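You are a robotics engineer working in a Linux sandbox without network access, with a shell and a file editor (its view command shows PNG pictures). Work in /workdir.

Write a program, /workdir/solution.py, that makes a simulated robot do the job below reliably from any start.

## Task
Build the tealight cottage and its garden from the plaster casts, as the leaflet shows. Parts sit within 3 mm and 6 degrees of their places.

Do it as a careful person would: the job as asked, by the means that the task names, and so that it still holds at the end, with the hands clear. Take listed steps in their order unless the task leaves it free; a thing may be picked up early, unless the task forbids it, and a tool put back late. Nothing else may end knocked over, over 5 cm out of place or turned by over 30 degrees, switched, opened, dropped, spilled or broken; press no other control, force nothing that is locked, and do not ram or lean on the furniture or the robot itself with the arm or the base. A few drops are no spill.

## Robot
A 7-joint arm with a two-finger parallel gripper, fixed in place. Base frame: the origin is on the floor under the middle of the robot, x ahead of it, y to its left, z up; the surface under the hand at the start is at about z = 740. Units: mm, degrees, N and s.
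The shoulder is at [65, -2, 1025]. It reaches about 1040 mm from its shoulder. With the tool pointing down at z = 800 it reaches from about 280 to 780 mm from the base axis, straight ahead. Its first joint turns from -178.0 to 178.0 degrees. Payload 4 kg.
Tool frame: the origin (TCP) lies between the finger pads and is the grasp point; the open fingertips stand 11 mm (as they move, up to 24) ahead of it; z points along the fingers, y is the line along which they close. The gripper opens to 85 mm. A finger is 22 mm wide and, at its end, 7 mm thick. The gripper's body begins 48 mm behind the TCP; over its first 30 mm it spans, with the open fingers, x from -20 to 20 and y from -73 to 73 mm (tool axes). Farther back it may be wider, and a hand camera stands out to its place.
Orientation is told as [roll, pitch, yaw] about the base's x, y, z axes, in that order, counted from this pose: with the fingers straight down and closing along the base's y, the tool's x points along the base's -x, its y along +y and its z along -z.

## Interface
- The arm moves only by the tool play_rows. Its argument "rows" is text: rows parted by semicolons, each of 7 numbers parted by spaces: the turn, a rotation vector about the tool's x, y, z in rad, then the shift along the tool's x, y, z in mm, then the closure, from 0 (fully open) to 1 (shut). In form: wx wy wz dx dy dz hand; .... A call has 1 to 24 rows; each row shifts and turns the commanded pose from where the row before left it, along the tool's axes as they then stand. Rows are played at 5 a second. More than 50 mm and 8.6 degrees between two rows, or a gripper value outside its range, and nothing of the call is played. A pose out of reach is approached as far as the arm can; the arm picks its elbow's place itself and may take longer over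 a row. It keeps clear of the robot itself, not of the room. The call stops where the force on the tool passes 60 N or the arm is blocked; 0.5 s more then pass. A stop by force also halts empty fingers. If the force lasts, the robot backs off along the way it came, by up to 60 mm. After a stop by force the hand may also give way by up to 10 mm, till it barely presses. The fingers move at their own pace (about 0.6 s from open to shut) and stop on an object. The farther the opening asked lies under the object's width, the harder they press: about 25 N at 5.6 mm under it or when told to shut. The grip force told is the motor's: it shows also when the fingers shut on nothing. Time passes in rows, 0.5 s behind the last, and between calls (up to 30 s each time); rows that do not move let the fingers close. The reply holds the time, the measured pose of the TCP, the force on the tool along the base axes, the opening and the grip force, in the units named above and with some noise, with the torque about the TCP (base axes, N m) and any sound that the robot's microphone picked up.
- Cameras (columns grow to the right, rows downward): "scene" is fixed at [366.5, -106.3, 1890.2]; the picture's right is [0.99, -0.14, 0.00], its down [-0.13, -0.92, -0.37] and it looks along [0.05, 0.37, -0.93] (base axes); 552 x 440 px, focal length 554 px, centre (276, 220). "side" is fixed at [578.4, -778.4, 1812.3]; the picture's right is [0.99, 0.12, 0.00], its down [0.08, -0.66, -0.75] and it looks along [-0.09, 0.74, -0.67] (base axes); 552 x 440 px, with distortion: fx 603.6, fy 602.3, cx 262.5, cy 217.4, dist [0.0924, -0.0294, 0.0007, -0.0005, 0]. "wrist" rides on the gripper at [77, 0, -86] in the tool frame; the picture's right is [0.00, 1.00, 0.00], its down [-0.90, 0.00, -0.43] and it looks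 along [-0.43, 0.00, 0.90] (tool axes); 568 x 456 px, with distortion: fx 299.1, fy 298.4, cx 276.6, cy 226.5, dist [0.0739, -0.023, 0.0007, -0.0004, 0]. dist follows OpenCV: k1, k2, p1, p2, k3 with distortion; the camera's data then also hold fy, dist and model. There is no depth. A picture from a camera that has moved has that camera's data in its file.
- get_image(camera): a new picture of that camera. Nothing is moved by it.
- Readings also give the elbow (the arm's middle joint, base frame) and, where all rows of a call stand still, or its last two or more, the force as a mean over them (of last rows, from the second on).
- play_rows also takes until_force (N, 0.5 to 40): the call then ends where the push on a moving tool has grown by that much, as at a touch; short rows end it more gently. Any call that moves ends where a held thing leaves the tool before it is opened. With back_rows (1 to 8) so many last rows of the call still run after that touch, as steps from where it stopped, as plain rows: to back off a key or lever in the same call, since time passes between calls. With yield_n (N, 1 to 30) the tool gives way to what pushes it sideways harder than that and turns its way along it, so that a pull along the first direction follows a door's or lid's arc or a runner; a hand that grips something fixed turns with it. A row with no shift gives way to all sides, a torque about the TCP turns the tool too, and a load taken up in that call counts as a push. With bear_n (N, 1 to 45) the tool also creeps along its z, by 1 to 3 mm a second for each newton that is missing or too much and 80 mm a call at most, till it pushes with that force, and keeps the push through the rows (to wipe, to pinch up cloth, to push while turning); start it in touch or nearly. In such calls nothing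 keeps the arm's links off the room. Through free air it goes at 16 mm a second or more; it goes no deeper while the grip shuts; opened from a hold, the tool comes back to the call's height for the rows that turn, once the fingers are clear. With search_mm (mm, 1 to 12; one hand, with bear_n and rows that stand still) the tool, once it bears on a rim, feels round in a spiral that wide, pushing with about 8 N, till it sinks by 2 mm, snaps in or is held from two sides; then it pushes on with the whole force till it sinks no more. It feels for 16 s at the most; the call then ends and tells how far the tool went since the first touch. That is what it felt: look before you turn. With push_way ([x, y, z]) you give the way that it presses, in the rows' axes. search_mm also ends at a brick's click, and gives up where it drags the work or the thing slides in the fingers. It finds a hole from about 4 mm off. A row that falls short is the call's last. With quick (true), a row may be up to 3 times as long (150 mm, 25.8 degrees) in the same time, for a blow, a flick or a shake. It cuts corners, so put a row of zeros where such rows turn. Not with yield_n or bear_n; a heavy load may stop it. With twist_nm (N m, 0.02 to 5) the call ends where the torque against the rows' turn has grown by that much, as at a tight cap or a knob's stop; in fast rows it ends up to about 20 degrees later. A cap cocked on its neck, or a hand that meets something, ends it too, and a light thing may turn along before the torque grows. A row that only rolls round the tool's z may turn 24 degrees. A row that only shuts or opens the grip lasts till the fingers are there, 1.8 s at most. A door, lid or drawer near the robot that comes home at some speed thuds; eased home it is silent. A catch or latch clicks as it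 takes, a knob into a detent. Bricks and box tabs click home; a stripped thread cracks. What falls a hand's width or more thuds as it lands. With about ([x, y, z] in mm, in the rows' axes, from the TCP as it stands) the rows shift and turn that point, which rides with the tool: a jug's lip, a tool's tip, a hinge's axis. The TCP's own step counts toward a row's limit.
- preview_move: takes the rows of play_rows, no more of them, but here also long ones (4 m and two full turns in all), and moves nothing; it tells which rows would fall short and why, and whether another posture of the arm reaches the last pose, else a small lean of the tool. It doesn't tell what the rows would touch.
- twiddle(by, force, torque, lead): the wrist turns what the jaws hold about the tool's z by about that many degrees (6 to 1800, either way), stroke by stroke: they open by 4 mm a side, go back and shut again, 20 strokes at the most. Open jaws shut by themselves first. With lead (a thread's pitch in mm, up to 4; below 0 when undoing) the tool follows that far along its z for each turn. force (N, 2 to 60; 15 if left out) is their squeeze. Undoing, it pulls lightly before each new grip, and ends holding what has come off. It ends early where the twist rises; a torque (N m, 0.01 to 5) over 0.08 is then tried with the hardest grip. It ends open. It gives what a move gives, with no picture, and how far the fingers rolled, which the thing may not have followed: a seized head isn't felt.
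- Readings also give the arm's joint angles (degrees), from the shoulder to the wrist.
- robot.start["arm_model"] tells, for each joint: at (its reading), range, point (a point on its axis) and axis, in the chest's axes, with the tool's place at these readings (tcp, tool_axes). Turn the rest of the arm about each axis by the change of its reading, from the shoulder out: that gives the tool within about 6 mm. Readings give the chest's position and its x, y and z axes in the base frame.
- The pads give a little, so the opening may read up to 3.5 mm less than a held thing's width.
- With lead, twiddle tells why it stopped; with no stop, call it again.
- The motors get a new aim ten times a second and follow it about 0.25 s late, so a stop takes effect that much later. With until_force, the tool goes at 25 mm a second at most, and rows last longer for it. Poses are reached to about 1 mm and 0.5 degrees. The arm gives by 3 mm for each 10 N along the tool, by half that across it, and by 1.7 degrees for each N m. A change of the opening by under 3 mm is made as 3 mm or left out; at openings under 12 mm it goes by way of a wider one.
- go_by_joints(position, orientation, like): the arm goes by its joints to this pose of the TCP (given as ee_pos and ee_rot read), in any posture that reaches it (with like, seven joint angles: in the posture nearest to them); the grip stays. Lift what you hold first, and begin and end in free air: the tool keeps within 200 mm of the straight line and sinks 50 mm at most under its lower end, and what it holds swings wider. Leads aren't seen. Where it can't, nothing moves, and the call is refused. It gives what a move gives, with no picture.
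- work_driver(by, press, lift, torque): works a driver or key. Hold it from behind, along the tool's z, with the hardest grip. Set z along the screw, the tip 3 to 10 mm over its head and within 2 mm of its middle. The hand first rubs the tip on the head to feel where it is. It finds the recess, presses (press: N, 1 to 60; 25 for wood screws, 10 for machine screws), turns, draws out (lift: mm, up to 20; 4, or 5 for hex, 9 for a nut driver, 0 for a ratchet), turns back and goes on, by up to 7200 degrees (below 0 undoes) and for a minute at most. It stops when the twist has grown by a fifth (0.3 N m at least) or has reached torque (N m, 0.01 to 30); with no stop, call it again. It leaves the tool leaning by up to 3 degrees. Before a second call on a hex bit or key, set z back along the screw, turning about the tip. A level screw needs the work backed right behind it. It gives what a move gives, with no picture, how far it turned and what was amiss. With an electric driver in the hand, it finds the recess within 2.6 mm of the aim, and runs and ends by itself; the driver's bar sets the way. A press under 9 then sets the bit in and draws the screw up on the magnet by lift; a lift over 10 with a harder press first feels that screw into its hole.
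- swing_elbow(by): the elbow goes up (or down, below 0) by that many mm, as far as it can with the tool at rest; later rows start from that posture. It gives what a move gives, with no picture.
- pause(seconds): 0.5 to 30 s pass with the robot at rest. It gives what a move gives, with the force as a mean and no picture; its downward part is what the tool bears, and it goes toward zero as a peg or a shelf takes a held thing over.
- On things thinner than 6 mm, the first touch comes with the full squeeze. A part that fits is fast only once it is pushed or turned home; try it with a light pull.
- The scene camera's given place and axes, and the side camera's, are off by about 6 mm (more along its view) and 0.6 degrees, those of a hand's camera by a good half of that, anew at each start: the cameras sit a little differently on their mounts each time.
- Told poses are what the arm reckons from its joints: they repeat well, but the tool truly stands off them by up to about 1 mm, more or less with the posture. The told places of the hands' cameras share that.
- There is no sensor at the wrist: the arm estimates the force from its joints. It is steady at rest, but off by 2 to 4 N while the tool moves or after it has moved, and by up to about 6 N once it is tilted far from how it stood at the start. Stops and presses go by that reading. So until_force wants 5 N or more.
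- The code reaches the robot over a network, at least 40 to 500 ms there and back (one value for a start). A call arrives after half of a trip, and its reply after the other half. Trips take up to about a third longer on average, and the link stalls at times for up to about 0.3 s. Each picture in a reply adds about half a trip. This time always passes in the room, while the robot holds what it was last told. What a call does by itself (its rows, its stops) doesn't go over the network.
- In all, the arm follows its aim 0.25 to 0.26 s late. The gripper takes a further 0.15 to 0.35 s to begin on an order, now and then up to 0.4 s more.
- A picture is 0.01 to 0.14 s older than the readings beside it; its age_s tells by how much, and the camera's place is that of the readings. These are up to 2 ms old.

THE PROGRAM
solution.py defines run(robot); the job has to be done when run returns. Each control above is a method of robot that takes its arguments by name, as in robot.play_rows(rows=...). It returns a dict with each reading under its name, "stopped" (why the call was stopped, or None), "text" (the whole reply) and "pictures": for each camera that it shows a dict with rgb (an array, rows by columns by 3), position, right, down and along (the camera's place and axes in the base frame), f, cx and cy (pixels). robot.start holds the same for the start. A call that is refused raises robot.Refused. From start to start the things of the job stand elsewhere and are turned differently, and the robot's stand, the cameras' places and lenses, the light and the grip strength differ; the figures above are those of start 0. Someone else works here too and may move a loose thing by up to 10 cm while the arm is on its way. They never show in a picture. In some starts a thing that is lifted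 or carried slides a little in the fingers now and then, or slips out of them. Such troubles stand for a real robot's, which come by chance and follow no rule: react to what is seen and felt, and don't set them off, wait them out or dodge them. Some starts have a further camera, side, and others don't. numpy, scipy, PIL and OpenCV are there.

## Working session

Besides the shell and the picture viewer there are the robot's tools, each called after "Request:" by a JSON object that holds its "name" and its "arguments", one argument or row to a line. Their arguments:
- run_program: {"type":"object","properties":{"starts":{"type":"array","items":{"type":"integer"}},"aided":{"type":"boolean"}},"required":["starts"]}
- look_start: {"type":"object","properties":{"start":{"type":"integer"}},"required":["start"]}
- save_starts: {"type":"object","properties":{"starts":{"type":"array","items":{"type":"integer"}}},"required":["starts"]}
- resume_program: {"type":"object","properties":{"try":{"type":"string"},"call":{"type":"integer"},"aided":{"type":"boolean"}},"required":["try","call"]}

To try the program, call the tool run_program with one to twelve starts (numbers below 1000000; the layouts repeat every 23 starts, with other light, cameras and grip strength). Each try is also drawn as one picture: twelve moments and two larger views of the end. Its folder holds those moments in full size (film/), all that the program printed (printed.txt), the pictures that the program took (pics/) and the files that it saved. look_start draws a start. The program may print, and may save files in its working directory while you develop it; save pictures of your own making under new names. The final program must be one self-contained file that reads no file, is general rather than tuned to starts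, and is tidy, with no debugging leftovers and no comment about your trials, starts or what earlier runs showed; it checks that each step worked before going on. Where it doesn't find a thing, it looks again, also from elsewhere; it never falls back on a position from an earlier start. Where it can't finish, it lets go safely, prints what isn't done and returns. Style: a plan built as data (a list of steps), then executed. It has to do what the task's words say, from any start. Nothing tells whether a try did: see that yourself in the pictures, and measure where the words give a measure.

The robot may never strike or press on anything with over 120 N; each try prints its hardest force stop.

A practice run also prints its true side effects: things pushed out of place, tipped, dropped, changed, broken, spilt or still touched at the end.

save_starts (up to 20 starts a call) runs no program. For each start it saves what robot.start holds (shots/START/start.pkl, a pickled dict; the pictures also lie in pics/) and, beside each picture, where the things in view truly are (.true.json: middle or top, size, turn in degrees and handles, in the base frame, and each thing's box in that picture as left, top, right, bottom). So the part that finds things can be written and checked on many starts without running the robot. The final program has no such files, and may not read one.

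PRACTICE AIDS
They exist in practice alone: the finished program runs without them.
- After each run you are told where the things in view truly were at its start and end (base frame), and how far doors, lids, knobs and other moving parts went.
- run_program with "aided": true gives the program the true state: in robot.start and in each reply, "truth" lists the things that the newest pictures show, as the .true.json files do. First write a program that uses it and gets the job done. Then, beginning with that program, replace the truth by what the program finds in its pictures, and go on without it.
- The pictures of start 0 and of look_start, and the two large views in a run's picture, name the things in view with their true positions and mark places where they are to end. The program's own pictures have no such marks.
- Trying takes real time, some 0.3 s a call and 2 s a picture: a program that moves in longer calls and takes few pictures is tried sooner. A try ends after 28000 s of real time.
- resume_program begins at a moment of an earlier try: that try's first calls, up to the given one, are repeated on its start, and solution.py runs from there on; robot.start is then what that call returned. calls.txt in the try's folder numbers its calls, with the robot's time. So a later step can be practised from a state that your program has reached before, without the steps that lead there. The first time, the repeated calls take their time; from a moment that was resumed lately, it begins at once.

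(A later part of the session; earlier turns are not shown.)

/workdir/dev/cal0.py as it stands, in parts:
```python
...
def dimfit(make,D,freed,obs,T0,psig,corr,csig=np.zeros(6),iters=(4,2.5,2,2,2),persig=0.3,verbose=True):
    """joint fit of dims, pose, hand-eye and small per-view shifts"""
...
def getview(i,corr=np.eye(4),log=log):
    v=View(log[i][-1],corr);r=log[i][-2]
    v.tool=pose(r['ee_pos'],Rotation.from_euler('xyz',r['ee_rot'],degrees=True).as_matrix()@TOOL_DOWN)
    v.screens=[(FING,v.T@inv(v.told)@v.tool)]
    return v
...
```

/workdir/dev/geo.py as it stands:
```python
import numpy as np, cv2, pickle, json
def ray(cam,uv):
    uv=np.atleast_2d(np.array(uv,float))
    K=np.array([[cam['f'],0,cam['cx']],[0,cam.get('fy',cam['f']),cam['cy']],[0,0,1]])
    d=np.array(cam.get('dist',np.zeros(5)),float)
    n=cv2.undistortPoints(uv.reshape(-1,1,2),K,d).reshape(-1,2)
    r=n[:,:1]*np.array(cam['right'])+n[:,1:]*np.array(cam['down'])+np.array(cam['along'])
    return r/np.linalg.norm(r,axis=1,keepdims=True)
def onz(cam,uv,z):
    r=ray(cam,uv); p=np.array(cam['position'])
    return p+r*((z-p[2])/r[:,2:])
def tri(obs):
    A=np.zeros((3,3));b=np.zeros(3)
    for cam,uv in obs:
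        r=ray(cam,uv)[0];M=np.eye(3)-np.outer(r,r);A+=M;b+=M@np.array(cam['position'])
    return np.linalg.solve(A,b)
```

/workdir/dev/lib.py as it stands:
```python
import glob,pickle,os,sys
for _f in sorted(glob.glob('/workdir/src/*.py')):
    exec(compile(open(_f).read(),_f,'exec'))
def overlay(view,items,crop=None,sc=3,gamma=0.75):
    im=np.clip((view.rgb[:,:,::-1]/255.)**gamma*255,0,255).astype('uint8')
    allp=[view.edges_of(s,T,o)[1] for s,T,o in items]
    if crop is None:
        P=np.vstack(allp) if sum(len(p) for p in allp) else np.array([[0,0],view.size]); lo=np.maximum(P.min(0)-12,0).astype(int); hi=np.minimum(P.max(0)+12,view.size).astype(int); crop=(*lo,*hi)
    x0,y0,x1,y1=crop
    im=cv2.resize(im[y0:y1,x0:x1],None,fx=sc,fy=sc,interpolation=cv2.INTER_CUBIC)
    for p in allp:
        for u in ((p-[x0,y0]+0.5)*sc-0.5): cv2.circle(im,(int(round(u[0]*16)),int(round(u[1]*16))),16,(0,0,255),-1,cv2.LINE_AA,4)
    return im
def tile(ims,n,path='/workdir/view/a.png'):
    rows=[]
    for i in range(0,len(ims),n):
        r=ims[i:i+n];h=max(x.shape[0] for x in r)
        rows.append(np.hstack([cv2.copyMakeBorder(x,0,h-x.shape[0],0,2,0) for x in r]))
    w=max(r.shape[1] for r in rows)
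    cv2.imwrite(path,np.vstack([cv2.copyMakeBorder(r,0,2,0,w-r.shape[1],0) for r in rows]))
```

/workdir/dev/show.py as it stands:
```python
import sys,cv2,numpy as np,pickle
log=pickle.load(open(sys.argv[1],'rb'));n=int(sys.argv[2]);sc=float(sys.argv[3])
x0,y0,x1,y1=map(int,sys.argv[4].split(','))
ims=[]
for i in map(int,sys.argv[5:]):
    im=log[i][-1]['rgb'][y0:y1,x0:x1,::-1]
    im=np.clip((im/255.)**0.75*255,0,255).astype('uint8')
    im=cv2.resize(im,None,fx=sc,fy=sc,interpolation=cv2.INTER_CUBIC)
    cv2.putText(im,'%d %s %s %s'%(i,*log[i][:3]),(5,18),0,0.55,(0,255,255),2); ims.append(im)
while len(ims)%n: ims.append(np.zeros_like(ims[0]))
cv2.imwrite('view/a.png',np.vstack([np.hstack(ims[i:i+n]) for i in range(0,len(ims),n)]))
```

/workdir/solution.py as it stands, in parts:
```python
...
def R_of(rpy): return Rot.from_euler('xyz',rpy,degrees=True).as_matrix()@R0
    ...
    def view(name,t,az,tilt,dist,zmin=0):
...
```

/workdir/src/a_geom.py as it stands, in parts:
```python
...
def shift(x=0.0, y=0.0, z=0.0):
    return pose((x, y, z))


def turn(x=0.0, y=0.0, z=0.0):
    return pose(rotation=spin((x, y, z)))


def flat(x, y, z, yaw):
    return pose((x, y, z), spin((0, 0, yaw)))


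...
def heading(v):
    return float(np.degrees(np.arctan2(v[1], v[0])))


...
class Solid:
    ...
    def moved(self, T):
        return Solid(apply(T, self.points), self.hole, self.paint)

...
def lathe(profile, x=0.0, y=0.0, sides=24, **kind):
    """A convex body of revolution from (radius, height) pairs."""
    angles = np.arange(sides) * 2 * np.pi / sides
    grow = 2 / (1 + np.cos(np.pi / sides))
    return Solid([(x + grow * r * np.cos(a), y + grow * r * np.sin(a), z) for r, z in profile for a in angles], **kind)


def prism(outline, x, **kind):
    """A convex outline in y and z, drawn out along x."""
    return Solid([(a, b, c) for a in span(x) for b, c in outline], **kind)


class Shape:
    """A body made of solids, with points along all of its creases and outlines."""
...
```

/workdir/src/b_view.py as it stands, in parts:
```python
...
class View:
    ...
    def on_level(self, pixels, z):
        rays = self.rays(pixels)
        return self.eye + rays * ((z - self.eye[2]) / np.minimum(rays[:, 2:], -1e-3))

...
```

View /workdir/view/a.png

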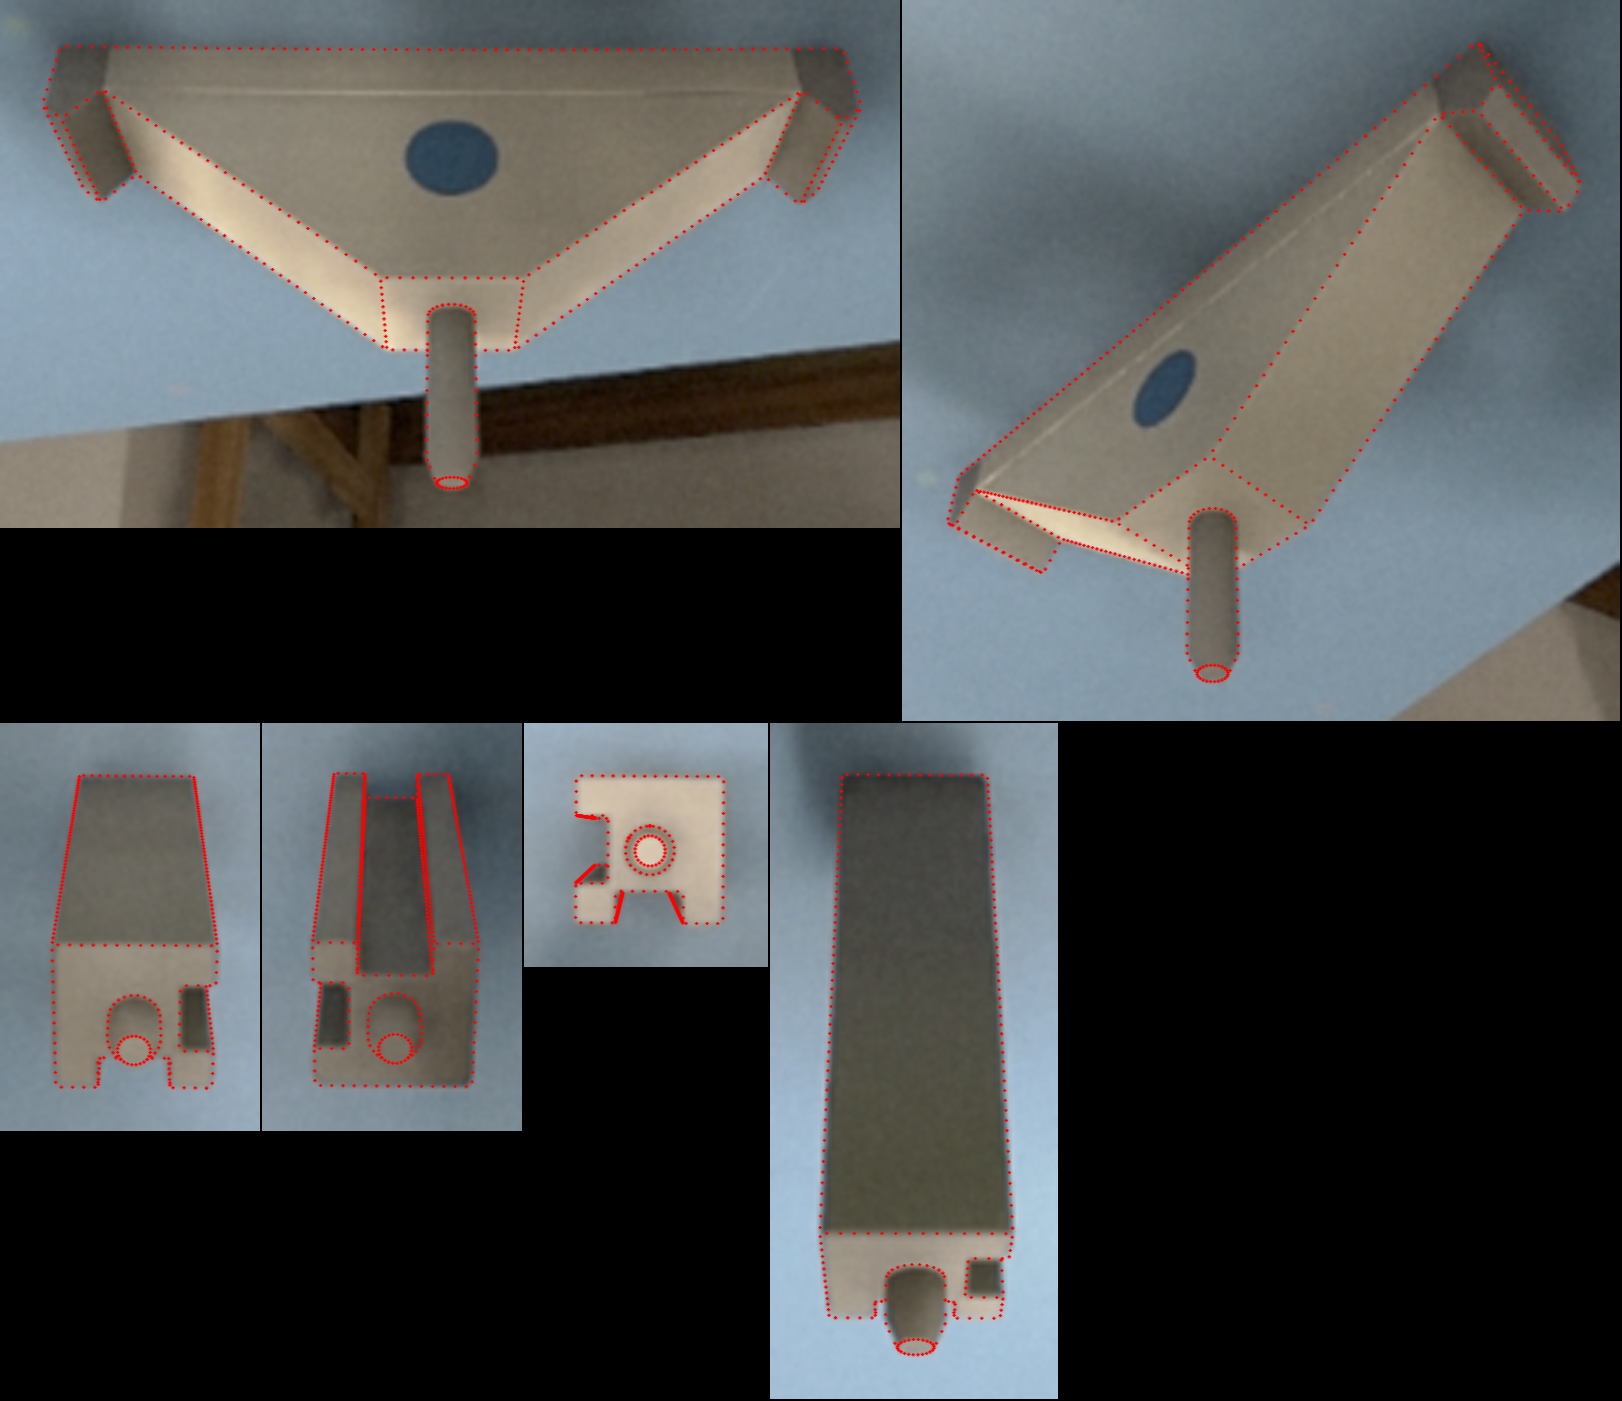

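```bash
cd /workdir; cat > dev/cal2.py <<'E'
exec(open('/workdir/dev/cal0.py').read().split("if __name__")[0])
corr=pickle.load(open('dev/corr0.pkl','rb'))
ims=[]
def go(make,D,idx,T0,sc,show,rs=3,fixed='',it=(8,6,4)):
    obs=[getview(i,corr) for i in idx]
    D1,T,_,x=dimfit(make,D,[],obs,T0,[8,8,0,0,0,rs],corr,iters=it,verbose=False)
    D1,T,_,x=dimfit(make,D,[k for k in D if k not in fixed.split()],obs,T,[5,5,0,0,0,rs],corr,iters=(5,4,3,2,2,2));print(T[:3,3],heading(T[:3,0]))
    ims.extend(overlay(obs[i],[(make(D1),T,[])],sc=sc) for i in show)
def ridge(d): return Shape([box(d['l'],d['w'],(0,d['h']))]+[lathe([(d['r'],0),(d['r'],d['h'])],s*d['x'],hole=True) for s in (-1,1)],step=1.5)
v=getview(22,corr);c=v.on_level([(110+(310)/1.7,70+(617-510)/1.7),(110+292/1.7,70+(931-510)/1.7)],750);print(c)
go(ridge,dict(l=124,w=16,h=10,r=3.6,x=48),range(20,25),flat(*c.mean(0)[:2],740,heading(c[1]-c[0])),2.5,[3])
def pot(d): return Shape([lathe([(d['r'],0),(d['r'],d['c'])]),lathe([(d['R'],d['c']),(d['R'],d['h'])]),lathe([(d['b'],0),(d['b'],d['c'])],hole=True),lathe([(d['b'],d['c']),(d['b'],d['h'])],hole=True)],step=1.2)
go(pot,dict(r=7.5,R=9,c=20,h=24,b=3.6),[25,26,23,24,0],flat(569,205,740,0),5,[1],0)
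def tea(d): return Shape([lathe([(d['r'],0),(d['r'],d['h'])],sides=32),lathe([(d['a'],d['h']),(d['b'],d['c']),(.5,d['t'])])],step=1.5)
go(tea,dict(r=19,h=17,a=2.5,b=4,c=23,t=34),[25,26,24],flat(620,233,740,0),5,[1],0)
def fir(d): return Shape([lathe([(d['r'],0),(d['r'],d['h'])]),lathe([(d['r0']-2,d['h']),(d['r0'],d['h']+2),(d['t0'],d['h1'])]),lathe([(d['r1']-2,d['h1']),(d['r1'],d['h1']+2),(d['t1'],d['h2'])]),lathe([(d['r2']-2,d['h2']),(d['r2'],d['h2']+2),(0.6,d['h3'])])],step=1.2)
go(fir,dict(r=11,h=16,r0=15,t0=8,h1=29,r1=12,t1=6,h2=42,r2=8.5,h3=59),[27,28,29,23],flat(576,1,740,0),5,[2],0)
def rack(d):
    S=[box(d['W'],d['L'],(0,d['H']))]
    for k in range(6):
        y=(k-2.5)*d['p'];S.append(box(d['W'],(y-d['g']/2,y+d['g']/2),(8,d['H']),hole=True))
        if k>1:
            S.append(box(d['l1'] if k<4 else d['l2'],(y-d['t']/2,y+d['t']/2),(8,d['top'])))
        else:
            S.append(box(d['fl'],(y-d['ft']/2,y+d['ft']/2),(8,d['fb'])))
            for j in range(5):
                S.append(prism([(-d['pw']/2,d['fb']),(d['pw']/2,d['fb']),(-d['pw']/2,d['ps']),(d['pw']/2,d['ps']),(0,d['pt'])],d['ft']).moved(shift((j-2)*d['pp'],y,0)@turn(z=90)))
    return Shape(S)
go(rack,dict(W=95,L=240,H=16,p=40,g=8,l1=53,l2=85,t=7,top=63.5,fl=56,ft=7,fb=18,pw=7,ps=35,pt=40,pp=12.2),range(30,41),flat(251,392.5,740,-45),2,[1,6])
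tile(ims[:4],4,'view/b.png');tile(ims[4:],2)
a=cv2.imread('view/a.png');b=cv2.imread('view/b.png');w=max(a.shape[1],b.shape[1])
cv2.imwrite('view/a.png',np.vstack([cv2.copyMakeBorder(x,0,0,0,w-x.shape[1],0) for x in (a,b)]))
E
time python3 dev/cal2.py
```

```text
[[462.57  80.83 750.  ]
 [508.05 166.4  750.  ]]
support 0.9623048917195488 rms 0.2548293447929954
l=123.55(0.13) w=15.62(0.03) h=11.30(0.04) r=3.78(0.02) x=48.10(0.06)
pose [0.06 0.25 0.   0.   0.   0.  ] he [0. 0. 0. 0. 0. 0.]
[485.52 123.19 740.  ] 61.98877218584031
support 0.9770743000377405 rms 0.1869713758631826
r=7.41(0.04) R=8.97(0.04) c=19.33(0.14) h=23.78(0.11) b=3.56(0.04)
pose [-0.1  -0.03  0.    0.    0.    0.  ] he [0. 0. 0. 0. 0. 0.]
[569.76 204.64 740.  ] 0.0
support 0.8061588389248846 rms 0.28003395545796683
r=19.20(0.06) h=16.42(0.11) a=2.40(0.10) b=4.65(0.09) c=23.39(0.20) t=34.31(0.34)
pose [0.44 0.3  0.   0.   0.   0.  ] he [0. 0. 0. 0. 0. 0.]
[621.77 233.41 740.  ] 0.0
support 0.9288475347404176 rms 0.2573908708662086
r=10.88(0.08) h=17.65(0.15) r0=15.18(0.04) t0=10.32(0.28) h1=30.20(0.17) r1=12.41(0.06) t1=7.19(0.19) h2=42.53(0.18) r2=8.99(0.07) h3=58.92(0.19)
pose [-0.14  0.    0.    0.    0.    0.  ] he [0. 0. 0. 0. 0. 0.]
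[576.13   0.49 740.  ] 0.0
support 0.936624792821091 rms 0.3047771058255776
W=99.61(0.05) L=243.61(0.13) H=17.83(0.04) p=39.95(0.02) g=9.15(0.02) l1=52.63(0.04) l2=84.47(0.05) t=6.82(0.01) top=63.33(0.04) fl=55.98(0.14) ft=6.06(0.03) fb=19.04(0.07) pw=6.93(0.02) ps=36.03(0.06) pt=39.96(0.07) pp=12.00(0.01)
pose [ 0.04 -0.33  0.    0.    0.   -0.05] he [0. 0. 0. 0. 0. 0.]
[251.32 391.84 740.  ] -44.92060923809524
real	0m37.752s
user	0m38.321s
sys	0m0.820s
```

View /workdir/view/a.png

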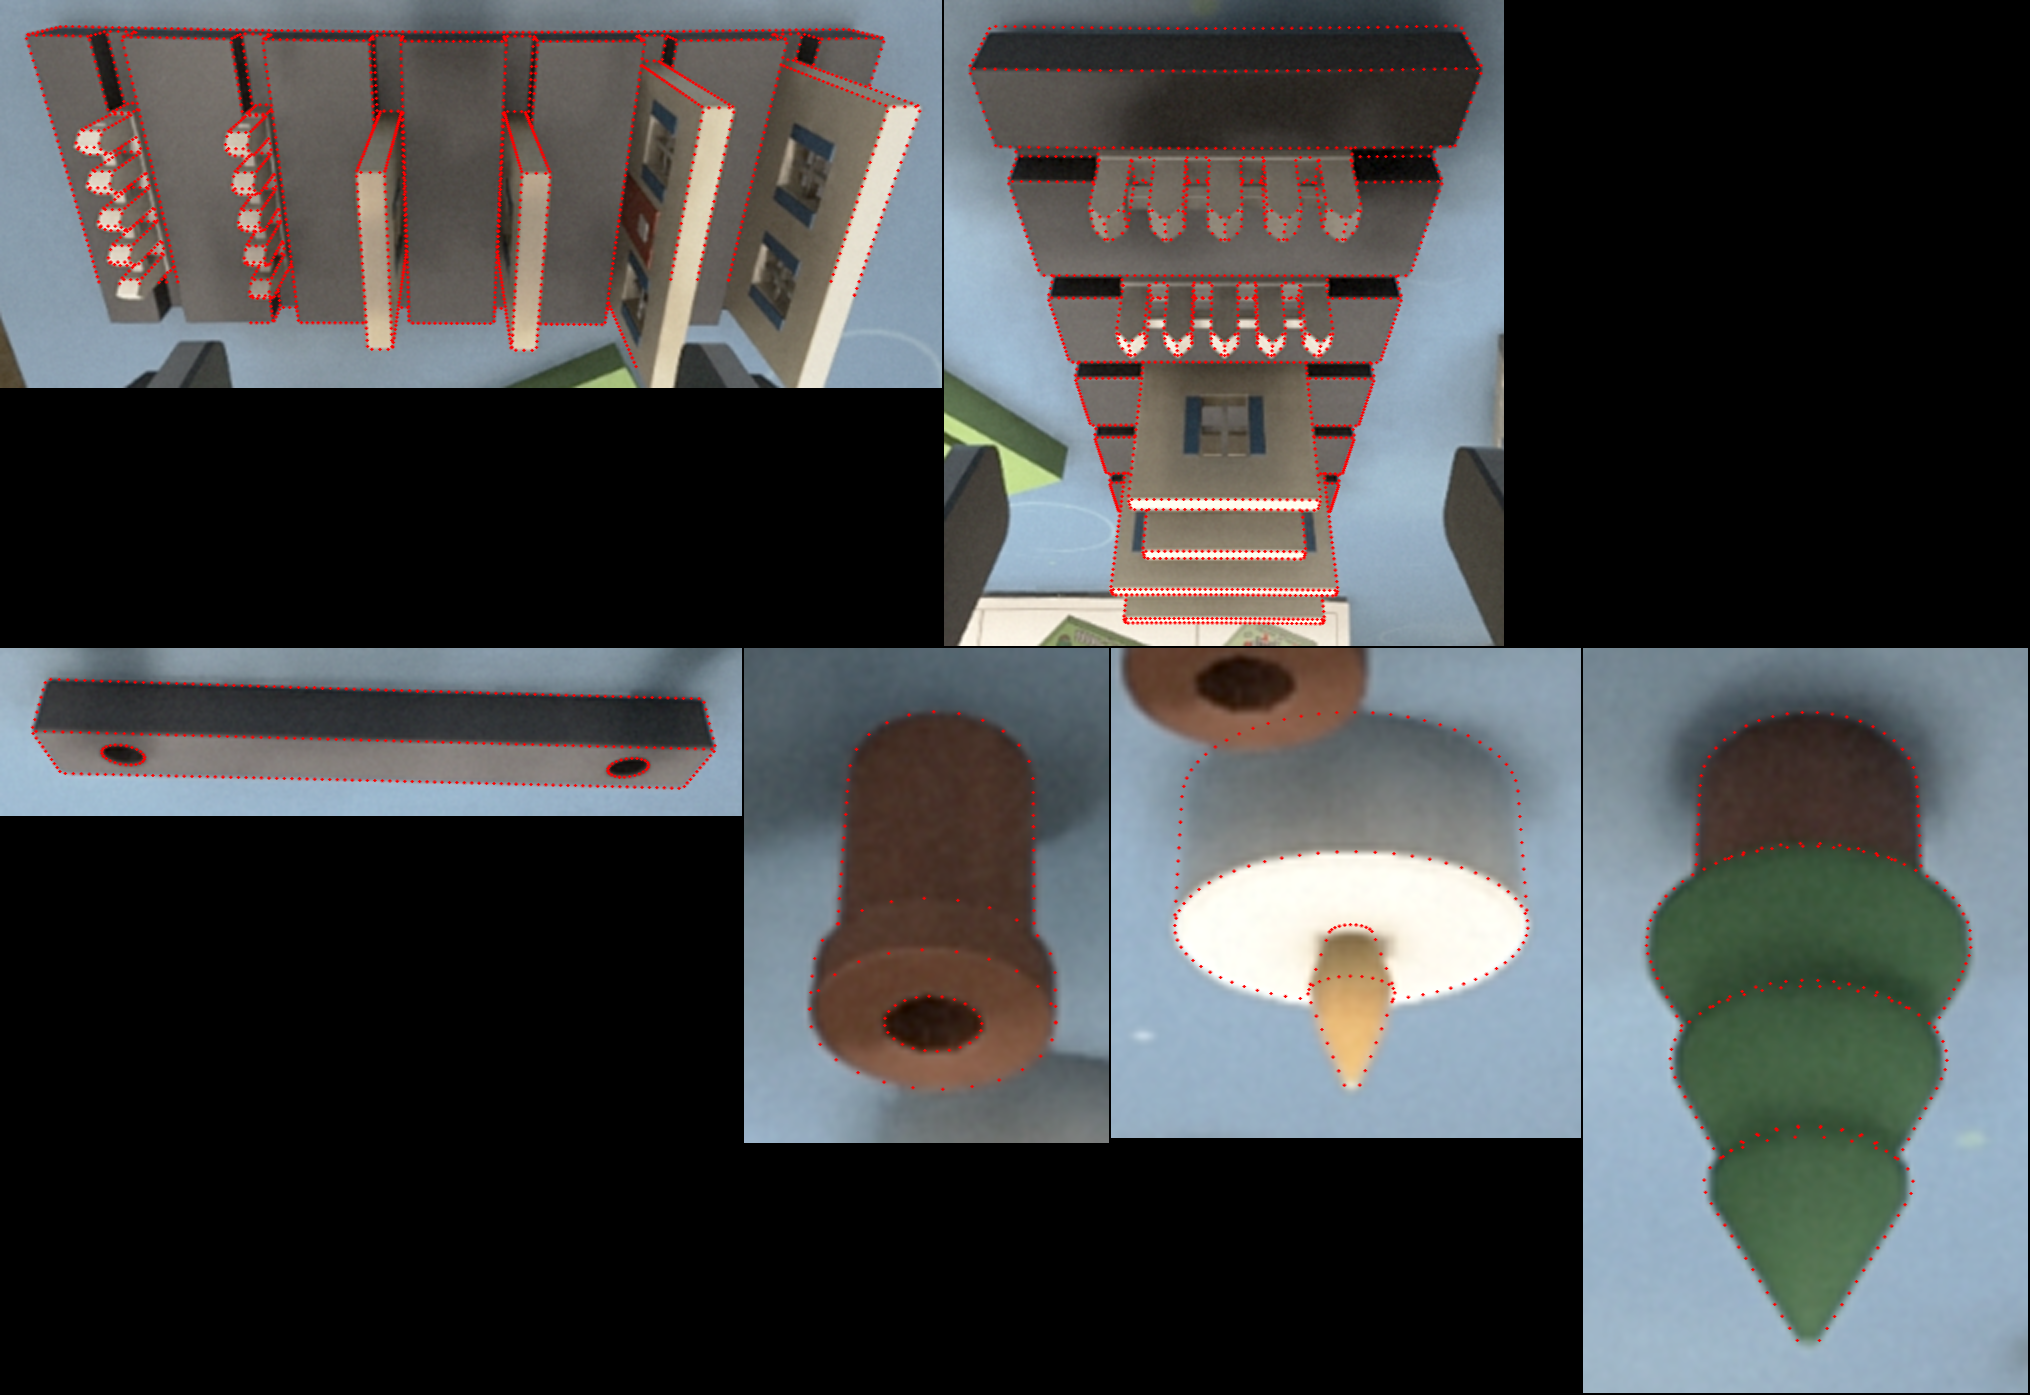

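```bash
cd /workdir; python3 -c "
import sys;sys.path.insert(0,'dev')
from geo import *
for t in json.load(open('shots/4/pics/000_scene.true.json'))['things']: print(t['name'],t['centre'],t['yaw'],t['box'])
s=pickle.load(open('shots/4/start.pkl','rb'));P=s['pictures']
print(onz(P['scene'],[(931-552,698-440),(908-552,754-440)],755))
"
```

```text
garden base [465.0, 303.0, 748.0] -52.0 [242, 173, 351, 272]
battery tealight [806.0, 150.0, 757.0] -179.0 [450, 215, 469, 233]
corner post [244.0, 695.0, 776.0] -8.0 [143, 101, 157, 122]
corner post [187.0, 514.0, 776.0] -107.0 [144, 173, 158, 191]
corner post [368.0, 215.0, 776.0] -104.0 [268, 260, 277, 276]
corner post [479.0, 517.0, 776.0] 118.0 [261, 127, 272, 148]
picket fence [231.0, 370.0, 764.0] -47.0 [178, 223, 203, 238]
picket fence [260.0, 397.0, 764.0] -47.0 [187, 208, 211, 223]
side wall [290.0, 425.0, 776.0] -47.0 [193, 189, 218, 208]
side wall [319.0, 452.0, 776.0] -47.0 [201, 174, 226, 193]
door wall [348.0, 479.0, 776.0] -47.0 [203, 157, 239, 181]
window wall [378.0, 506.0, 776.0] -47.0 [211, 143, 246, 168]
cottage gable [258.0, 596.0, 770.0] 143.0 [160, 127, 182, 168]
roof slab [499.0, 56.0, 754.0] 144.0 [326, 298, 386, 332]
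chimney pot [665.0, -63.0, 752.0] 149.0 [446, 331, 457, 340]
potted fir [661.0, 251.0, 769.0] -31.0 [377, 200, 391, 215]
[[602.01748273 141.23584561 755.        ]
 [500.87386032  49.06162816 755.        ]]
```

```bash
cd /workdir; python3 - <<'E'
src=open('solution.py').read()
head=src.split("    for az in (-106,-16,74,164):")[0]
body='''
    def brief(r):
        c=r['pictures'].get('wrist')
        return (r['clock'],r['ee_pos'],r['ee_rot'],r['opening'],r['finger_force'],r['ft_force'],r['stopped'],list(r['pictures']),None if c is None else (np.round(c['position'],2).tolist(),np.round(c['along'],4).tolist()))
    def rows(txt,**k):
        r=robot.play_rows(rows=txt,**k)
        if 'wrist' not in r['pictures']: r['pictures']=robot.get_image(camera='wrist')['pictures']
        print(txt[:60],brief(r)); return r
    for az in (-52,38,128,218):
        view('base',[465,303,756],az,25.4,200)
    view('base',[465,303,756],38,45,200)
    for az,tilt in ((144,25.4),(54,25.4),(-36,25.4),(-126,25.4),(-36,0),(-36,65),(54,65),(-126,55),(10,70),(-36,78)):
        view('slab',[499,56,750],az,tilt,150,790 if tilt<70 else 820)
    go([420,130,860],R_of([0,0,-120]))
    print(robot.play_rows(rows='0 0 0 0 0 0 0')['text'])
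    for i in range(2): rows('0 0 0 0 0 0 0')
    for i in range(6): rows('0 0 0 0.2 0 0 0')
    for i in range(4): rows('0 0 0 -0.3 0 0 0')
    for i in range(3): rows('0 0 0 0 1 0 0')
    rows('0 0 0 0 0 30 0');rows('0 0 0 0 0 0 0');rows('0 0 0 0 0 -30 0');rows('0 0 0 0 0 0 0')
    rows('0 0 0 40 0 0 0;0 0 0 40 0 0 0');rows('0 0 0 0 0 0 0');rows('0 0 0 -40 0 0 0;0 0 0 -40 0 0 0');rows('0 0 0 0 0 0 0')
    rows(';'.join(['0 0 0 0 0 2 0']*15));rows(';'.join(['0 0 0 0 0 -2 0']*15))
    for i in range(2): rows('0 0 0.005 0 0 0 0')
    for i in range(2): rows('0 0.005 0 0 0 0 0')
    go([480,130,860],R_of([0,0,-120]))
    for c in (0,0.2,0.4,0.5,0.6,0.7,0.8,0.9,1.0):
        r=rows('0 0 0 0 0 0 %f'%c)
        r=rows('0 0 0 0 0 0 %f'%c)
        log.append(('grip',c,r['opening'],{k:v for k,v in r.items() if k!='pictures'},r['pictures']['wrist']))
    print(robot.preview_move(rows='0 0 0 -400 -400 0 0'))
    pickle.dump(log,open('log.pkl','wb'))
'''
open('solution.py','w').write(head+body)
E
```

```text
(no output)
```

Request:
{"name": "run_program", "arguments": {
  "starts": [4]
}}

```text
start 4: the program ran to its end; ended at 180 s after 169 calls; force stops 0; side effects: none; picture: runs/005_start4/film.png
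truly, at the start (base frame, mm): garden base middle [465.0, 303.0, 748.0], turned -52.0 degrees; battery tealight middle [806.0, 150.0, 757.0], turned -179.0 degrees; corner post middle [244.0, 695.0, 776.0], turned -8.0 degrees; corner post middle [187.0, 514.0, 776.0], turned -107.0 degrees; corner post middle [368.0, 215.0, 776.0], turned -104.0 degrees; corner post middle [479.0, 517.0, 776.0], turned 118.0 degrees; picket fence middle [231.0, 370.0, 764.0], turned -47.0 degrees; picket fence middle [260.0, 397.0, 764.0], turned -47.0 degrees; side wall middle [290.0, 425.0, 776.0], turned -47.0 degrees; side wall middle [319.0, 452.0, 776.0], turned -47.0 degrees; door wall middle [348.0, 479.0, 776.0], turned -47.0 degrees; window wall middle [378.0, 506.0, 776.0], turned -47.0 degrees; cottage gable middle [258.0, 596.0, 770.0], turned 143.0 degrees; roof slab middle [499.0, 56.0, 754.0], turned 144.0 degrees; chimney pot middle [665.0, -63.0, 752.0], turned 149.0 degrees; potted fir middle [661.0, 251.0, 769.0], turned -31.0 degrees
truly, at the end (base frame, mm): garden base middle [465.0, 303.0, 748.0], turned -52.0 degrees; battery tealight middle [806.0, 150.0, 757.0], turned -179.0 degrees; corner post middle [244.0, 695.0, 776.0], turned -8.0 degrees; corner post middle [187.0, 514.0, 776.0], turned -107.0 degrees; corner post middle [368.0, 215.0, 776.0], turned -104.0 degrees; corner post middle [479.0, 517.0, 776.0], turned 118.0 degrees; picket fence middle [231.0, 370.0, 764.0], turned -47.0 degrees; picket fence middle [260.0, 397.0, 764.0], turned -47.0 degrees; side wall middle [290.0, 425.0, 776.0], turned -47.0 degrees; side wall middle [319.0, 452.0, 776.0], turned -47.0 degrees; door wall middle [348.0, 479.0, 776.0], turned -47.0 degrees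; window wall middle [378.0, 506.0, 776.0], turned -47.0 degrees; cottage gable middle [258.0, 596.0, 770.0], turned 143.0 degrees; roof slab middle [499.0, 56.0, 754.0], turned 144.0 degrees; chimney pot middle [665.0, -63.0, 752.0], turned 149.0 degrees; potted fir middle [661.0, 251.0, 769.0], turned -31.0 degrees
st'], ([518.2, 196.5, 946.4], [-0.2176, -0.3728, -0.9021]))
0 0 0 0 0 0 0.500000 (170.5, [479.9, 129.5, 860.1], [-0.1, -0.1, -120.0], 42.0, 0.1, [-0.5, 0.2, 0.6], None, ['wrist'], ([518.2, 196.5, 946.4], [-0.2176, -0.3727, -0.9021]))
0 0 0 0 0 0 0.600000 (171.7, [479.9, 129.5, 860.1], [-0.1, -0.1, -120.0], 34.0, 0.1, [-0.5, 0.2, 0.6], None, ['wrist'], ([518.2, 196.5, 946.4], [-0.2176, -0.3728, -0.9021]))
0 0 0 0 0 0 0.600000 (172.6, [479.9, 129.5, 860.1], [-0.1, -0.1, -120.0], 34.0, 0.1, [-0.5, 0.2, 0.6], None, ['wrist'], ([518.2, 196.5, 946.4], [-0.2176, -0.3728, -0.9021]))
0 0 0 0 0 0 0.700000 (173.8, [479.9, 129.5, 860.1], [-0.1, -0.1, -120.0], 25.2, 0.2, [-0.6, 0.3, 0.6], None, ['wrist'], ([518.2, 196.5, 946.4], [-0.2176, -0.3728, -0.9021]))
0 0 0 0 0 0 0.700000 (174.6, [479.9, 129.5, 860.1], [-0.1, -0.1, -120.0], 25.2, 0.1, [-0.6, 0.2, 0.6], None, ['wrist'], ([518.2, 196.5, 946.4], [-0.2176, -0.3728, -0.9021]))
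0 0 0 0 0 0 0.800000 (175.6, [479.9, 129.5, 860.1], [-0.1, -0.1, -120.0], 17.2, 0.1, [-0.6, 0.2, 0.6], None, ['wrist'], ([518.2, 196.5, 946.4], [-0.2176, -0.3728, -0.9021]))
0 0 0 0 0 0 0.800000 (176.5, [479.9, 129.5, 860.1], [-0.1, -0.1, -120.0], 17.2, 0.1, [-0.6, 0.2, 0.6], None, ['wrist'], ([518.2, 196.5, 946.4], [-0.2176, -0.3728, -0.9021]))
0 0 0 0 0 0 0.900000 (177.5, [479.9, 129.5, 860.1], [-0.1, -0.1, -120.0], 8.0, 0.0, [-0.6, 0.2, 0.6], None, ['wrist'], ([518.2, 196.5, 946.4], [-0.2176, -0.3728, -0.9021]))
0 0 0 0 0 0 0.900000 (178.3, [479.9, 129.5, 860.1], [-0.1, -0.1, -120.0], 8.0, 0.0, [-0.6, 0.3, 0.6], None, ['wrist'], ([518.2, 196.5, 946.4], [-0.2176, -0.3727, -0.9021]))
0 0 0 0 0 0 1.000000 (179.5, [479.9, 129.5, 860.1], [-0.1, -0.1, -120.0], 0.0, 17.1, [-0.6, 0.2, 0.6], None, ['wrist'], ([518.2, 196.5, 946.4], [-0.2176, -0.3728, -0.9021]))
0 0 0 0 0 0 1.000000 (180.4, [479.9, 129.5, 860.1], [-0.1, -0.1, -120.0], 0.0, 16.8, [-0.6, 0.2, 0.7], None, ['wrist'], ([518.2, 196.5, 946.4], [-0.2176, -0.3728, -0.9021]))
{'stopped': None, 'text': 'would fall short: row 1 (row 1: joint 4 at its end (1 is at the shoulder); short by 314.0 mm and 0.0 degrees; no clear posture reaches the last pose from here; it does with the tool turned by [4.0, -14.0, 0.0] degrees about the base axes)', 'would fall short': 'row 1 (row 1: joint 4 at its end (1 is at the shoulder); short by 314.0 mm and 0.0 degrees; no clear posture reaches the last pose from here; it does with the tool turned by [4.0, -14.0, 0.0] degrees about the base axes)', 'pictures': {}}
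```

```bash
cd /workdir; cat runs/*start4/printed.txt | cut -c1-230 | head -75
```

```text
0 base -52 25.4 [460.1, 309.5, 850.4] None
1 base 38 25.4 [457.8, 297.8, 850.6] None
2 base 128 25.4 [470.2, 296.1, 850.3] None
3 base 218 25.4 [471.9, 308.2, 851.1] None
4 base 38 45 [433.1, 278.2, 842.2] None
5 slab 144 25.4 [487.8, 63.9, 799.5] None
6 slab 54 25.4 [505.9, 66.3, 799.7] None
7 slab -36 25.4 [509.0, 48.8, 799.4] None
8 slab -126 25.4 [492.2, 45.7, 799.7] None
9 slab -36 0 [525.5, 37.0, 790.2] None
10 slab -36 65 [481.9, 68.9, 795.9] None
11 slab 54 65 [486.1, 37.7, 796.2] None
12 slab -126 55 [507.5, 66.3, 799.4] None
refused slab 10 70 it found no way there; nothing moved
13 slab -36 78 [472.6, 74.7, 820.0] None
clock: 131.5
ee_pos: [419.7, 130.0, 859.6]
ee_rot: [-0.1, -0.2, -119.8]
ft_force: [-0.9, -0.1, 0.0]
mean force: [-0.9, -0.11, -0.02]
ft_torque: [0.04, -0.42, 0.05]
opening: 85.2
finger_force: 0.0
joint angles: [-3.5, 29.0, -32.0, 113.1, 21.7, 44.0, 19.0]
elbow: [259.9, -19.1, 1393.9]
joints allow a turn about the tool's z of: [280.0, -200.0]
chest position: [0.1, 0.0, 1024.6]
chest axes: [[1.0, 0.0, 0.0], [0.0, 1.0, 0.0], [0.0, 0.0, 1.0]]
0 0 0 0 0 0 0 (132.2, [419.7, 130.0, 859.7], [-0.1, -0.2, -119.8], 85.2, 0.0, [-0.9, -0.1, 0.0], None, ['wrist'], ([458.0, 197.2, 946.1], [-0.2169, -0.375, -0.9014]))
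0 0 0 0 0 0 0 (133.1, [419.7, 130.0, 859.7], [-0.1, -0.2, -119.8], 85.2, 0.0, [-0.9, -0.1, 0.0], None, ['wrist'], ([458.0, 197.2, 946.1], [-0.2168, -0.3749, -0.9014]))
0 0 0 0.2 0 0 0 (133.9, [419.7, 130.0, 859.7], [-0.1, -0.2, -119.8], 85.2, 0.0, [-0.9, -0.1, -0.1], None, ['wrist'], ([458.0, 197.2, 946.1], [-0.2168, -0.3749, -0.9014]))
0 0 0 0.2 0 0 0 (134.8, [419.7, 130.0, 859.7], [-0.1, -0.2, -119.8], 85.2, 0.0, [-0.9, -0.1, 0.0], None, ['wrist'], ([458.0, 197.2, 946.1], [-0.2168, -0.375, -0.9013]))
0 0 0 0.2 0 0 0 (135.6, [420.1, 131.0, 859.9], [-0.1, -0.2, -119.8], 85.2, 0.1, [-1.0, -1.1, 0.1], None, ['wrist'], ([458.4, 198.1, 946.0], [-0.2166, -0.3749, -0.9014]))
0 0 0 0.2 0 0 0 (136.4, [420.1, 130.9, 859.8], [-0.1, -0.2, -119.8], 85.2, 0.1, [-1.0, -1.1, 0.1], None, ['wrist'], ([458.4, 198.0, 946.0], [-0.2168, -0.3748, -0.9014]))
0 0 0 0.2 0 0 0 (137.3, [420.1, 130.9, 859.9], [-0.1, -0.2, -119.8], 85.2, 0.0, [-1.0, -1.1, 0.1], None, ['wrist'], ([458.4, 198.0, 946.0], [-0.2167, -0.3748, -0.9015]))
0 0 0 0.2 0 0 0 (138.1, [420.1, 130.9, 859.9], [-0.1, -0.2, -119.8], 85.2, 0.1, [-1.1, -1.1, 0.0], None, ['wrist'], ([458.4, 198.0, 946.0], [-0.2167, -0.3748, -0.9015]))
0 0 0 -0.3 0 0 0 (138.9, [420.1, 130.9, 859.9], [-0.1, -0.2, -119.8], 85.2, 0.1, [-1.1, -1.1, 0.1], None, ['wrist'], ([458.4, 198.0, 946.0], [-0.2167, -0.3748, -0.9015]))
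0 0 0 -0.3 0 0 0 (139.8, [420.1, 130.9, 859.9], [-0.1, -0.2, -119.8], 85.2, 0.1, [-1.1, -1.1, 0.0], None, ['wrist'], ([458.4, 198.0, 946.0], [-0.2167, -0.3748, -0.9015]))
0 0 0 -0.3 0 0 0 (140.6, [420.1, 130.9, 859.9], [-0.1, -0.2, -119.8], 85.2, 0.0, [-1.0, -1.1, 0.1], None, ['wrist'], ([458.4, 198.0, 946.0], [-0.2167, -0.3747, -0.9015]))
0 0 0 -0.3 0 0 0 (141.4, [419.6, 129.9, 859.8], [-0.1, -0.2, -119.9], 85.2, 0.1, [-0.7, -1.0, -0.2], None, ['wrist'], ([458.0, 197.0, 946.1], [-0.217, -0.375, -0.9013]))
0 0 0 0 1 0 0 (142.2, [421.0, 129.6, 859.9], [-0.1, -0.2, -119.9], 85.2, 0.2, [-0.6, 0.3, 0.1], None, ['wrist'], ([458.9, 196.6, 946.1], [-0.217, -0.375, -0.9013]))
0 0 0 0 1 0 0 (143.1, [421.7, 129.2, 859.8], [-0.1, -0.2, -119.9], 85.2, 0.0, [-0.8, 0.9, -0.5], None, ['wrist'], ([459.8, 196.5, 946.0], [-0.2171, -0.375, -0.9013]))
0 0 0 0 1 0 0 (143.9, [422.6, 128.8, 859.7], [-0.1, -0.2, -119.9], 85.2, 0.0, [-1.1, 0.3, -0.4], None, ['wrist'], ([460.8, 195.9, 945.9], [-0.2173, -0.375, -0.9013]))
0 0 0 0 0 30 0 (144.7, [422.4, 129.0, 830.2], [-0.2, -0.3, -119.8], 85.2, 0.1, [-1.1, 0.4, 0.4], None, ['wrist'], ([460.5, 196.4, 916.6], [-0.2174, -0.3753, -0.9011]))
0 0 0 0 0 0 0 (145.6, [422.7, 128.9, 830.3], [-0.1, -0.2, -119.8], 85.2, 0.1, [-1.0, 0.3, 0.1], None, ['wrist'], ([460.6, 196.2, 916.7], [-0.2167, -0.375, -0.9014]))
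0 0 0 0 0 -30 0 (146.4, [422.1, 129.0, 860.1], [0.0, -0.1, -119.9], 85.2, 0.1, [-0.1, 0.3, -0.3], None, ['wrist'], ([461.0, 195.7, 946.6], [-0.215, -0.3747, -0.9018]))
0 0 0 0 0 0 0 (147.2, [422.6, 128.9, 860.0], [-0.1, -0.2, -119.8], 85.2, 0.1, [-0.5, 0.8, -0.9], None, ['wrist'], ([461.0, 195.8, 946.1], [-0.2169, -0.3749, -0.9014]))
0 0 0 40 0 0 0;0 0 0 40 0 0 0 (148.2, [462.8, 197.5, 859.1], [-0.2, -0.3, -119.9], 85.2, 0.0, [-2.6, -0.5, -0.5], None, ['wrist'], ([501.1, 264.8, 945.2], [-0.2188, -0.3754, -0.9007]))
0 0 0 0 0 0 0 (149.0, [462.6, 198.0, 860.2], [-0.1, -0.1, -119.9], 85.2, 0.1, [-2.6, -1.7, -0.9], None, ['wrist'], ([501.0, 265.0, 946.7], [-0.2157, -0.373, -0.9024]))
0 0 0 -40 0 0 0;0 0 0 -40 0 0 0 (150.1, [422.5, 128.9, 859.8], [0.0, 0.1, -119.9], 85.2, 0.0, [-0.6, -0.8, 0.5], None, ['wrist'], ([460.8, 195.6, 946.6], [-0.214, -0.372, -0.9032]))
0 0 0 0 0 0 0 (150.9, [422.7, 128.9, 859.9], [-0.1, -0.1, -119.9], 85.2, 0.0, [-0.7, -0.1, -0.1], None, ['wrist'], ([461.0, 195.7, 946.5], [-0.216, -0.3737, -0.902]))
0 0 0 0 0 2 0;0 0 0 0 0 2 0;0 0 0 0 0 2 0;0 0 0 0 0 2 0;0 0  (154.5, [422.6, 128.6, 829.5], [-0.1, -0.1, -119.9], 85.2, 0.0, [0.9, -0.1, 1.9], None, ['wrist'], ([460.8, 195.5, 915.8], [-0.2165, -0.3738, -0.9019]))
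0 0 0 0 0 -2 0;0 0 0 0 0 -2 0;0 0 0 0 0 -2 0;0 0 0 0 0 -2 0; (158.2, [422.2, 128.2, 860.4], [-0.1, -0.1, -119.9], 85.2, 0.0, [-1.9, -0.4, -0.2], None, ['wrist'], ([460.3, 195.1, 946.8], [-0.2155, -0.3735, -0.9022]))
0 0 0.005 0 0 0 0 (159.0, [422.1, 128.3, 860.0], [-0.1, -0.1, -120.4], 85.2, 0.1, [-1.8, 0.5, 0.2], None, ['wrist'], ([460.8, 195.0, 946.4], [-0.2199, -0.3714, -0.9021]))
0 0 0.005 0 0 0 0 (159.8, [422.1, 128.3, 860.2], [-0.1, -0.1, -120.4], 85.2, 0.1, [-1.9, 0.4, 0.2], None, ['wrist'], ([460.8, 195.0, 946.6], [-0.2192, -0.3716, -0.9022]))
0 0.005 0 0 0 0 0 (160.7, [422.5, 129.1, 860.1], [-0.2, 0.4, -120.4], 85.2, 0.0, [-2.2, -0.3, -0.7], None, ['wrist'], ([460.9, 194.9, 947.3], [-0.2158, -0.3644, -0.9059]))
0 0.005 0 0 0 0 0 (161.5, [422.5, 129.0, 860.2], [-0.1, 0.4, -120.4], 85.2, 0.1, [-2.2, -0.3, -0.7], None, ['wrist'], ([460.9, 194.8, 947.4], [-0.2157, -0.3645, -0.9059]))
0 0 0 0 0 0 0.000000 (163.5, [479.9, 129.5, 860.0], [-0.1, -0.1, -120.0], 85.2, 0.1, [-0.4, 0.3, 0.7], None, ['wrist'], ([518.2, 196.5, 946.4], [-0.2176, -0.3728, -0.9021]))
0 0 0 0 0 0 0.000000 (164.3, [479.9, 129.5, 860.1], [-0.1, -0.1, -120.0], 85.2, 0.0, [-0.5, 0.2, 0.7], None, ['wrist'], ([518.1, 196.5, 946.4], [-0.2176, -0.3728, -0.9021]))
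0 0 0 0 0 0 0.200000 (165.6, [479.9, 129.5, 860.1], [-0.1, -0.1, -120.0], 68.0, 0.0, [-0.5, 0.2, 0.6], None, ['wrist'], ([518.2, 196.5, 946.4], [-0.2176, -0.3728, -0.9021]))
0 0 0 0 0 0 0.200000 (166.4, [479.9, 129.5, 860.1], [-0.1, -0.1, -120.0], 68.0, 0.0, [-0.5, 0.3, 0.6], None, ['wrist'], ([518.2, 196.5, 946.4], [-0.2176, -0.3728, -0.9021]))
0 0 0 0 0 0 0.400000 (167.6, [479.9, 129.5, 860.1], [-0.1, -0.1, -120.0], 51.2, 0.2, [-0.5, 0.2, 0.6], None, ['wrist'], ([518.2, 196.5, 946.4], [-0.2176, -0.3728, -0.9021]))
0 0 0 0 0 0 0.400000 (168.4, [479.9, 129.5, 860.1], [-0.1, -0.1, -120.0], 51.2, 0.1, [-0.6, 0.2, 0.6], None, ['wrist'], ([518.2, 196.5, 946.4], [-0.2176, -0.3728, -0.9021]))
0 0 0 0 0 0 0.500000 (169.7, [479.9, 129.5, 860.1], [-0.1, -0.1, -120.0], 42.0, 0.1, [-0.5, 0.2, 0.6], None, ['wrist'], ([518.2, 196.5, 946.4], [-0.2176, -0.3728, -0.9021]))
0 0 0 0 0 0 0.500000 (170.5, [479.9, 129.5, 860.1], [-0.1, -0.1, -120.0], 42.0, 0.1, [-0.5, 0.2, 0.6], None, ['wrist'], ([518.2, 196.5, 946.4], [-0.2176, -0.3727, -0.9021]))
0 0 0 0 0 0 0.600000 (171.7, [479.9, 129.5, 860.1], [-0.1, -0.1, -120.0], 34.0, 0.1, [-0.5, 0.2, 0.6], None, ['wrist'], ([518.2, 196.5, 946.4], [-0.2176, -0.3728, -0.9021]))
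0 0 0 0 0 0 0.600000 (172.6, [479.9, 129.5, 860.1], [-0.1, -0.1, -120.0], 34.0, 0.1, [-0.5, 0.2, 0.6], None, ['wrist'], ([518.2, 196.5, 946.4], [-0.2176, -0.3728, -0.9021]))
0 0 0 0 0 0 0.700000 (173.8, [479.9, 129.5, 860.1], [-0.1, -0.1, -120.0], 25.2, 0.2, [-0.6, 0.3, 0.6], None, ['wrist'], ([518.2, 196.5, 946.4], [-0.2176, -0.3728, -0.9021]))
0 0 0 0 0 0 0.700000 (174.6, [479.9, 129.5, 860.1], [-0.1, -0.1, -120.0], 25.2, 0.1, [-0.6, 0.2, 0.6], None, ['wrist'], ([518.2, 196.5, 946.4], [-0.2176, -0.3728, -0.9021]))
0 0 0 0 0 0 0.800000 (175.6, [479.9, 129.5, 860.1], [-0.1, -0.1, -120.0], 17.2, 0.1, [-0.6, 0.2, 0.6], None, ['wrist'], ([518.2, 196.5, 946.4], [-0.2176, -0.3728, -0.9021]))
0 0 0 0 0 0 0.800000 (176.5, [479.9, 129.5, 860.1], [-0.1, -0.1, -120.0], 17.2, 0.1, [-0.6, 0.2, 0.6], None, ['wrist'], ([518.2, 196.5, 946.4], [-0.2176, -0.3728, -0.9021]))
0 0 0 0 0 0 0.900000 (177.5, [479.9, 129.5, 860.1], [-0.1, -0.1, -120.0], 8.0, 0.0, [-0.6, 0.2, 0.6], None, ['wrist'], ([518.2, 196.5, 946.4], [-0.2176, -0.3728, -0.9021]))
0 0 0 0 0 0 0.900000 (178.3, [479.9, 129.5, 860.1], [-0.1, -0.1, -120.0], 8.0, 0.0, [-0.6, 0.3, 0.6], None, ['wrist'], ([518.2, 196.5, 946.4], [-0.2176, -0.3727, -0.9021]))
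0 0 0 0 0 0 1.000000 (179.5, [479.9, 129.5, 860.1], [-0.1, -0.1, -120.0], 0.0, 17.1, [-0.6, 0.2, 0.6], None, ['wrist'], ([518.2, 196.5, 946.4], [-0.2176, -0.3728, -0.9021]))
0 0 0 0 0 0 1.000000 (180.4, [479.9, 129.5, 860.1], [-0.1, -0.1, -120.0], 0.0, 16.8, [-0.6, 0.2, 0.7], None, ['wrist'], ([518.2, 196.5, 946.4], [-0.2176, -0.3728, -0.9021]))
```

```bash
cd /workdir; tail -4 runs/005_start4/calls.txt; python3 dev/show.py runs/005_start4/log.pkl 3 1.7 110,110,450,330 5 7 9 10 11 12 8 6 13; cp view/a.png view/b.png;  python3 dev/show.py runs/005_start4/log.pkl 3 1 0,236,568,456 14 16 18 20 21 22
```

```text
165 179.6 s get_image
166 180.4 s play_rows
167 180.4 s get_image
168 180.5 s preview_move
```

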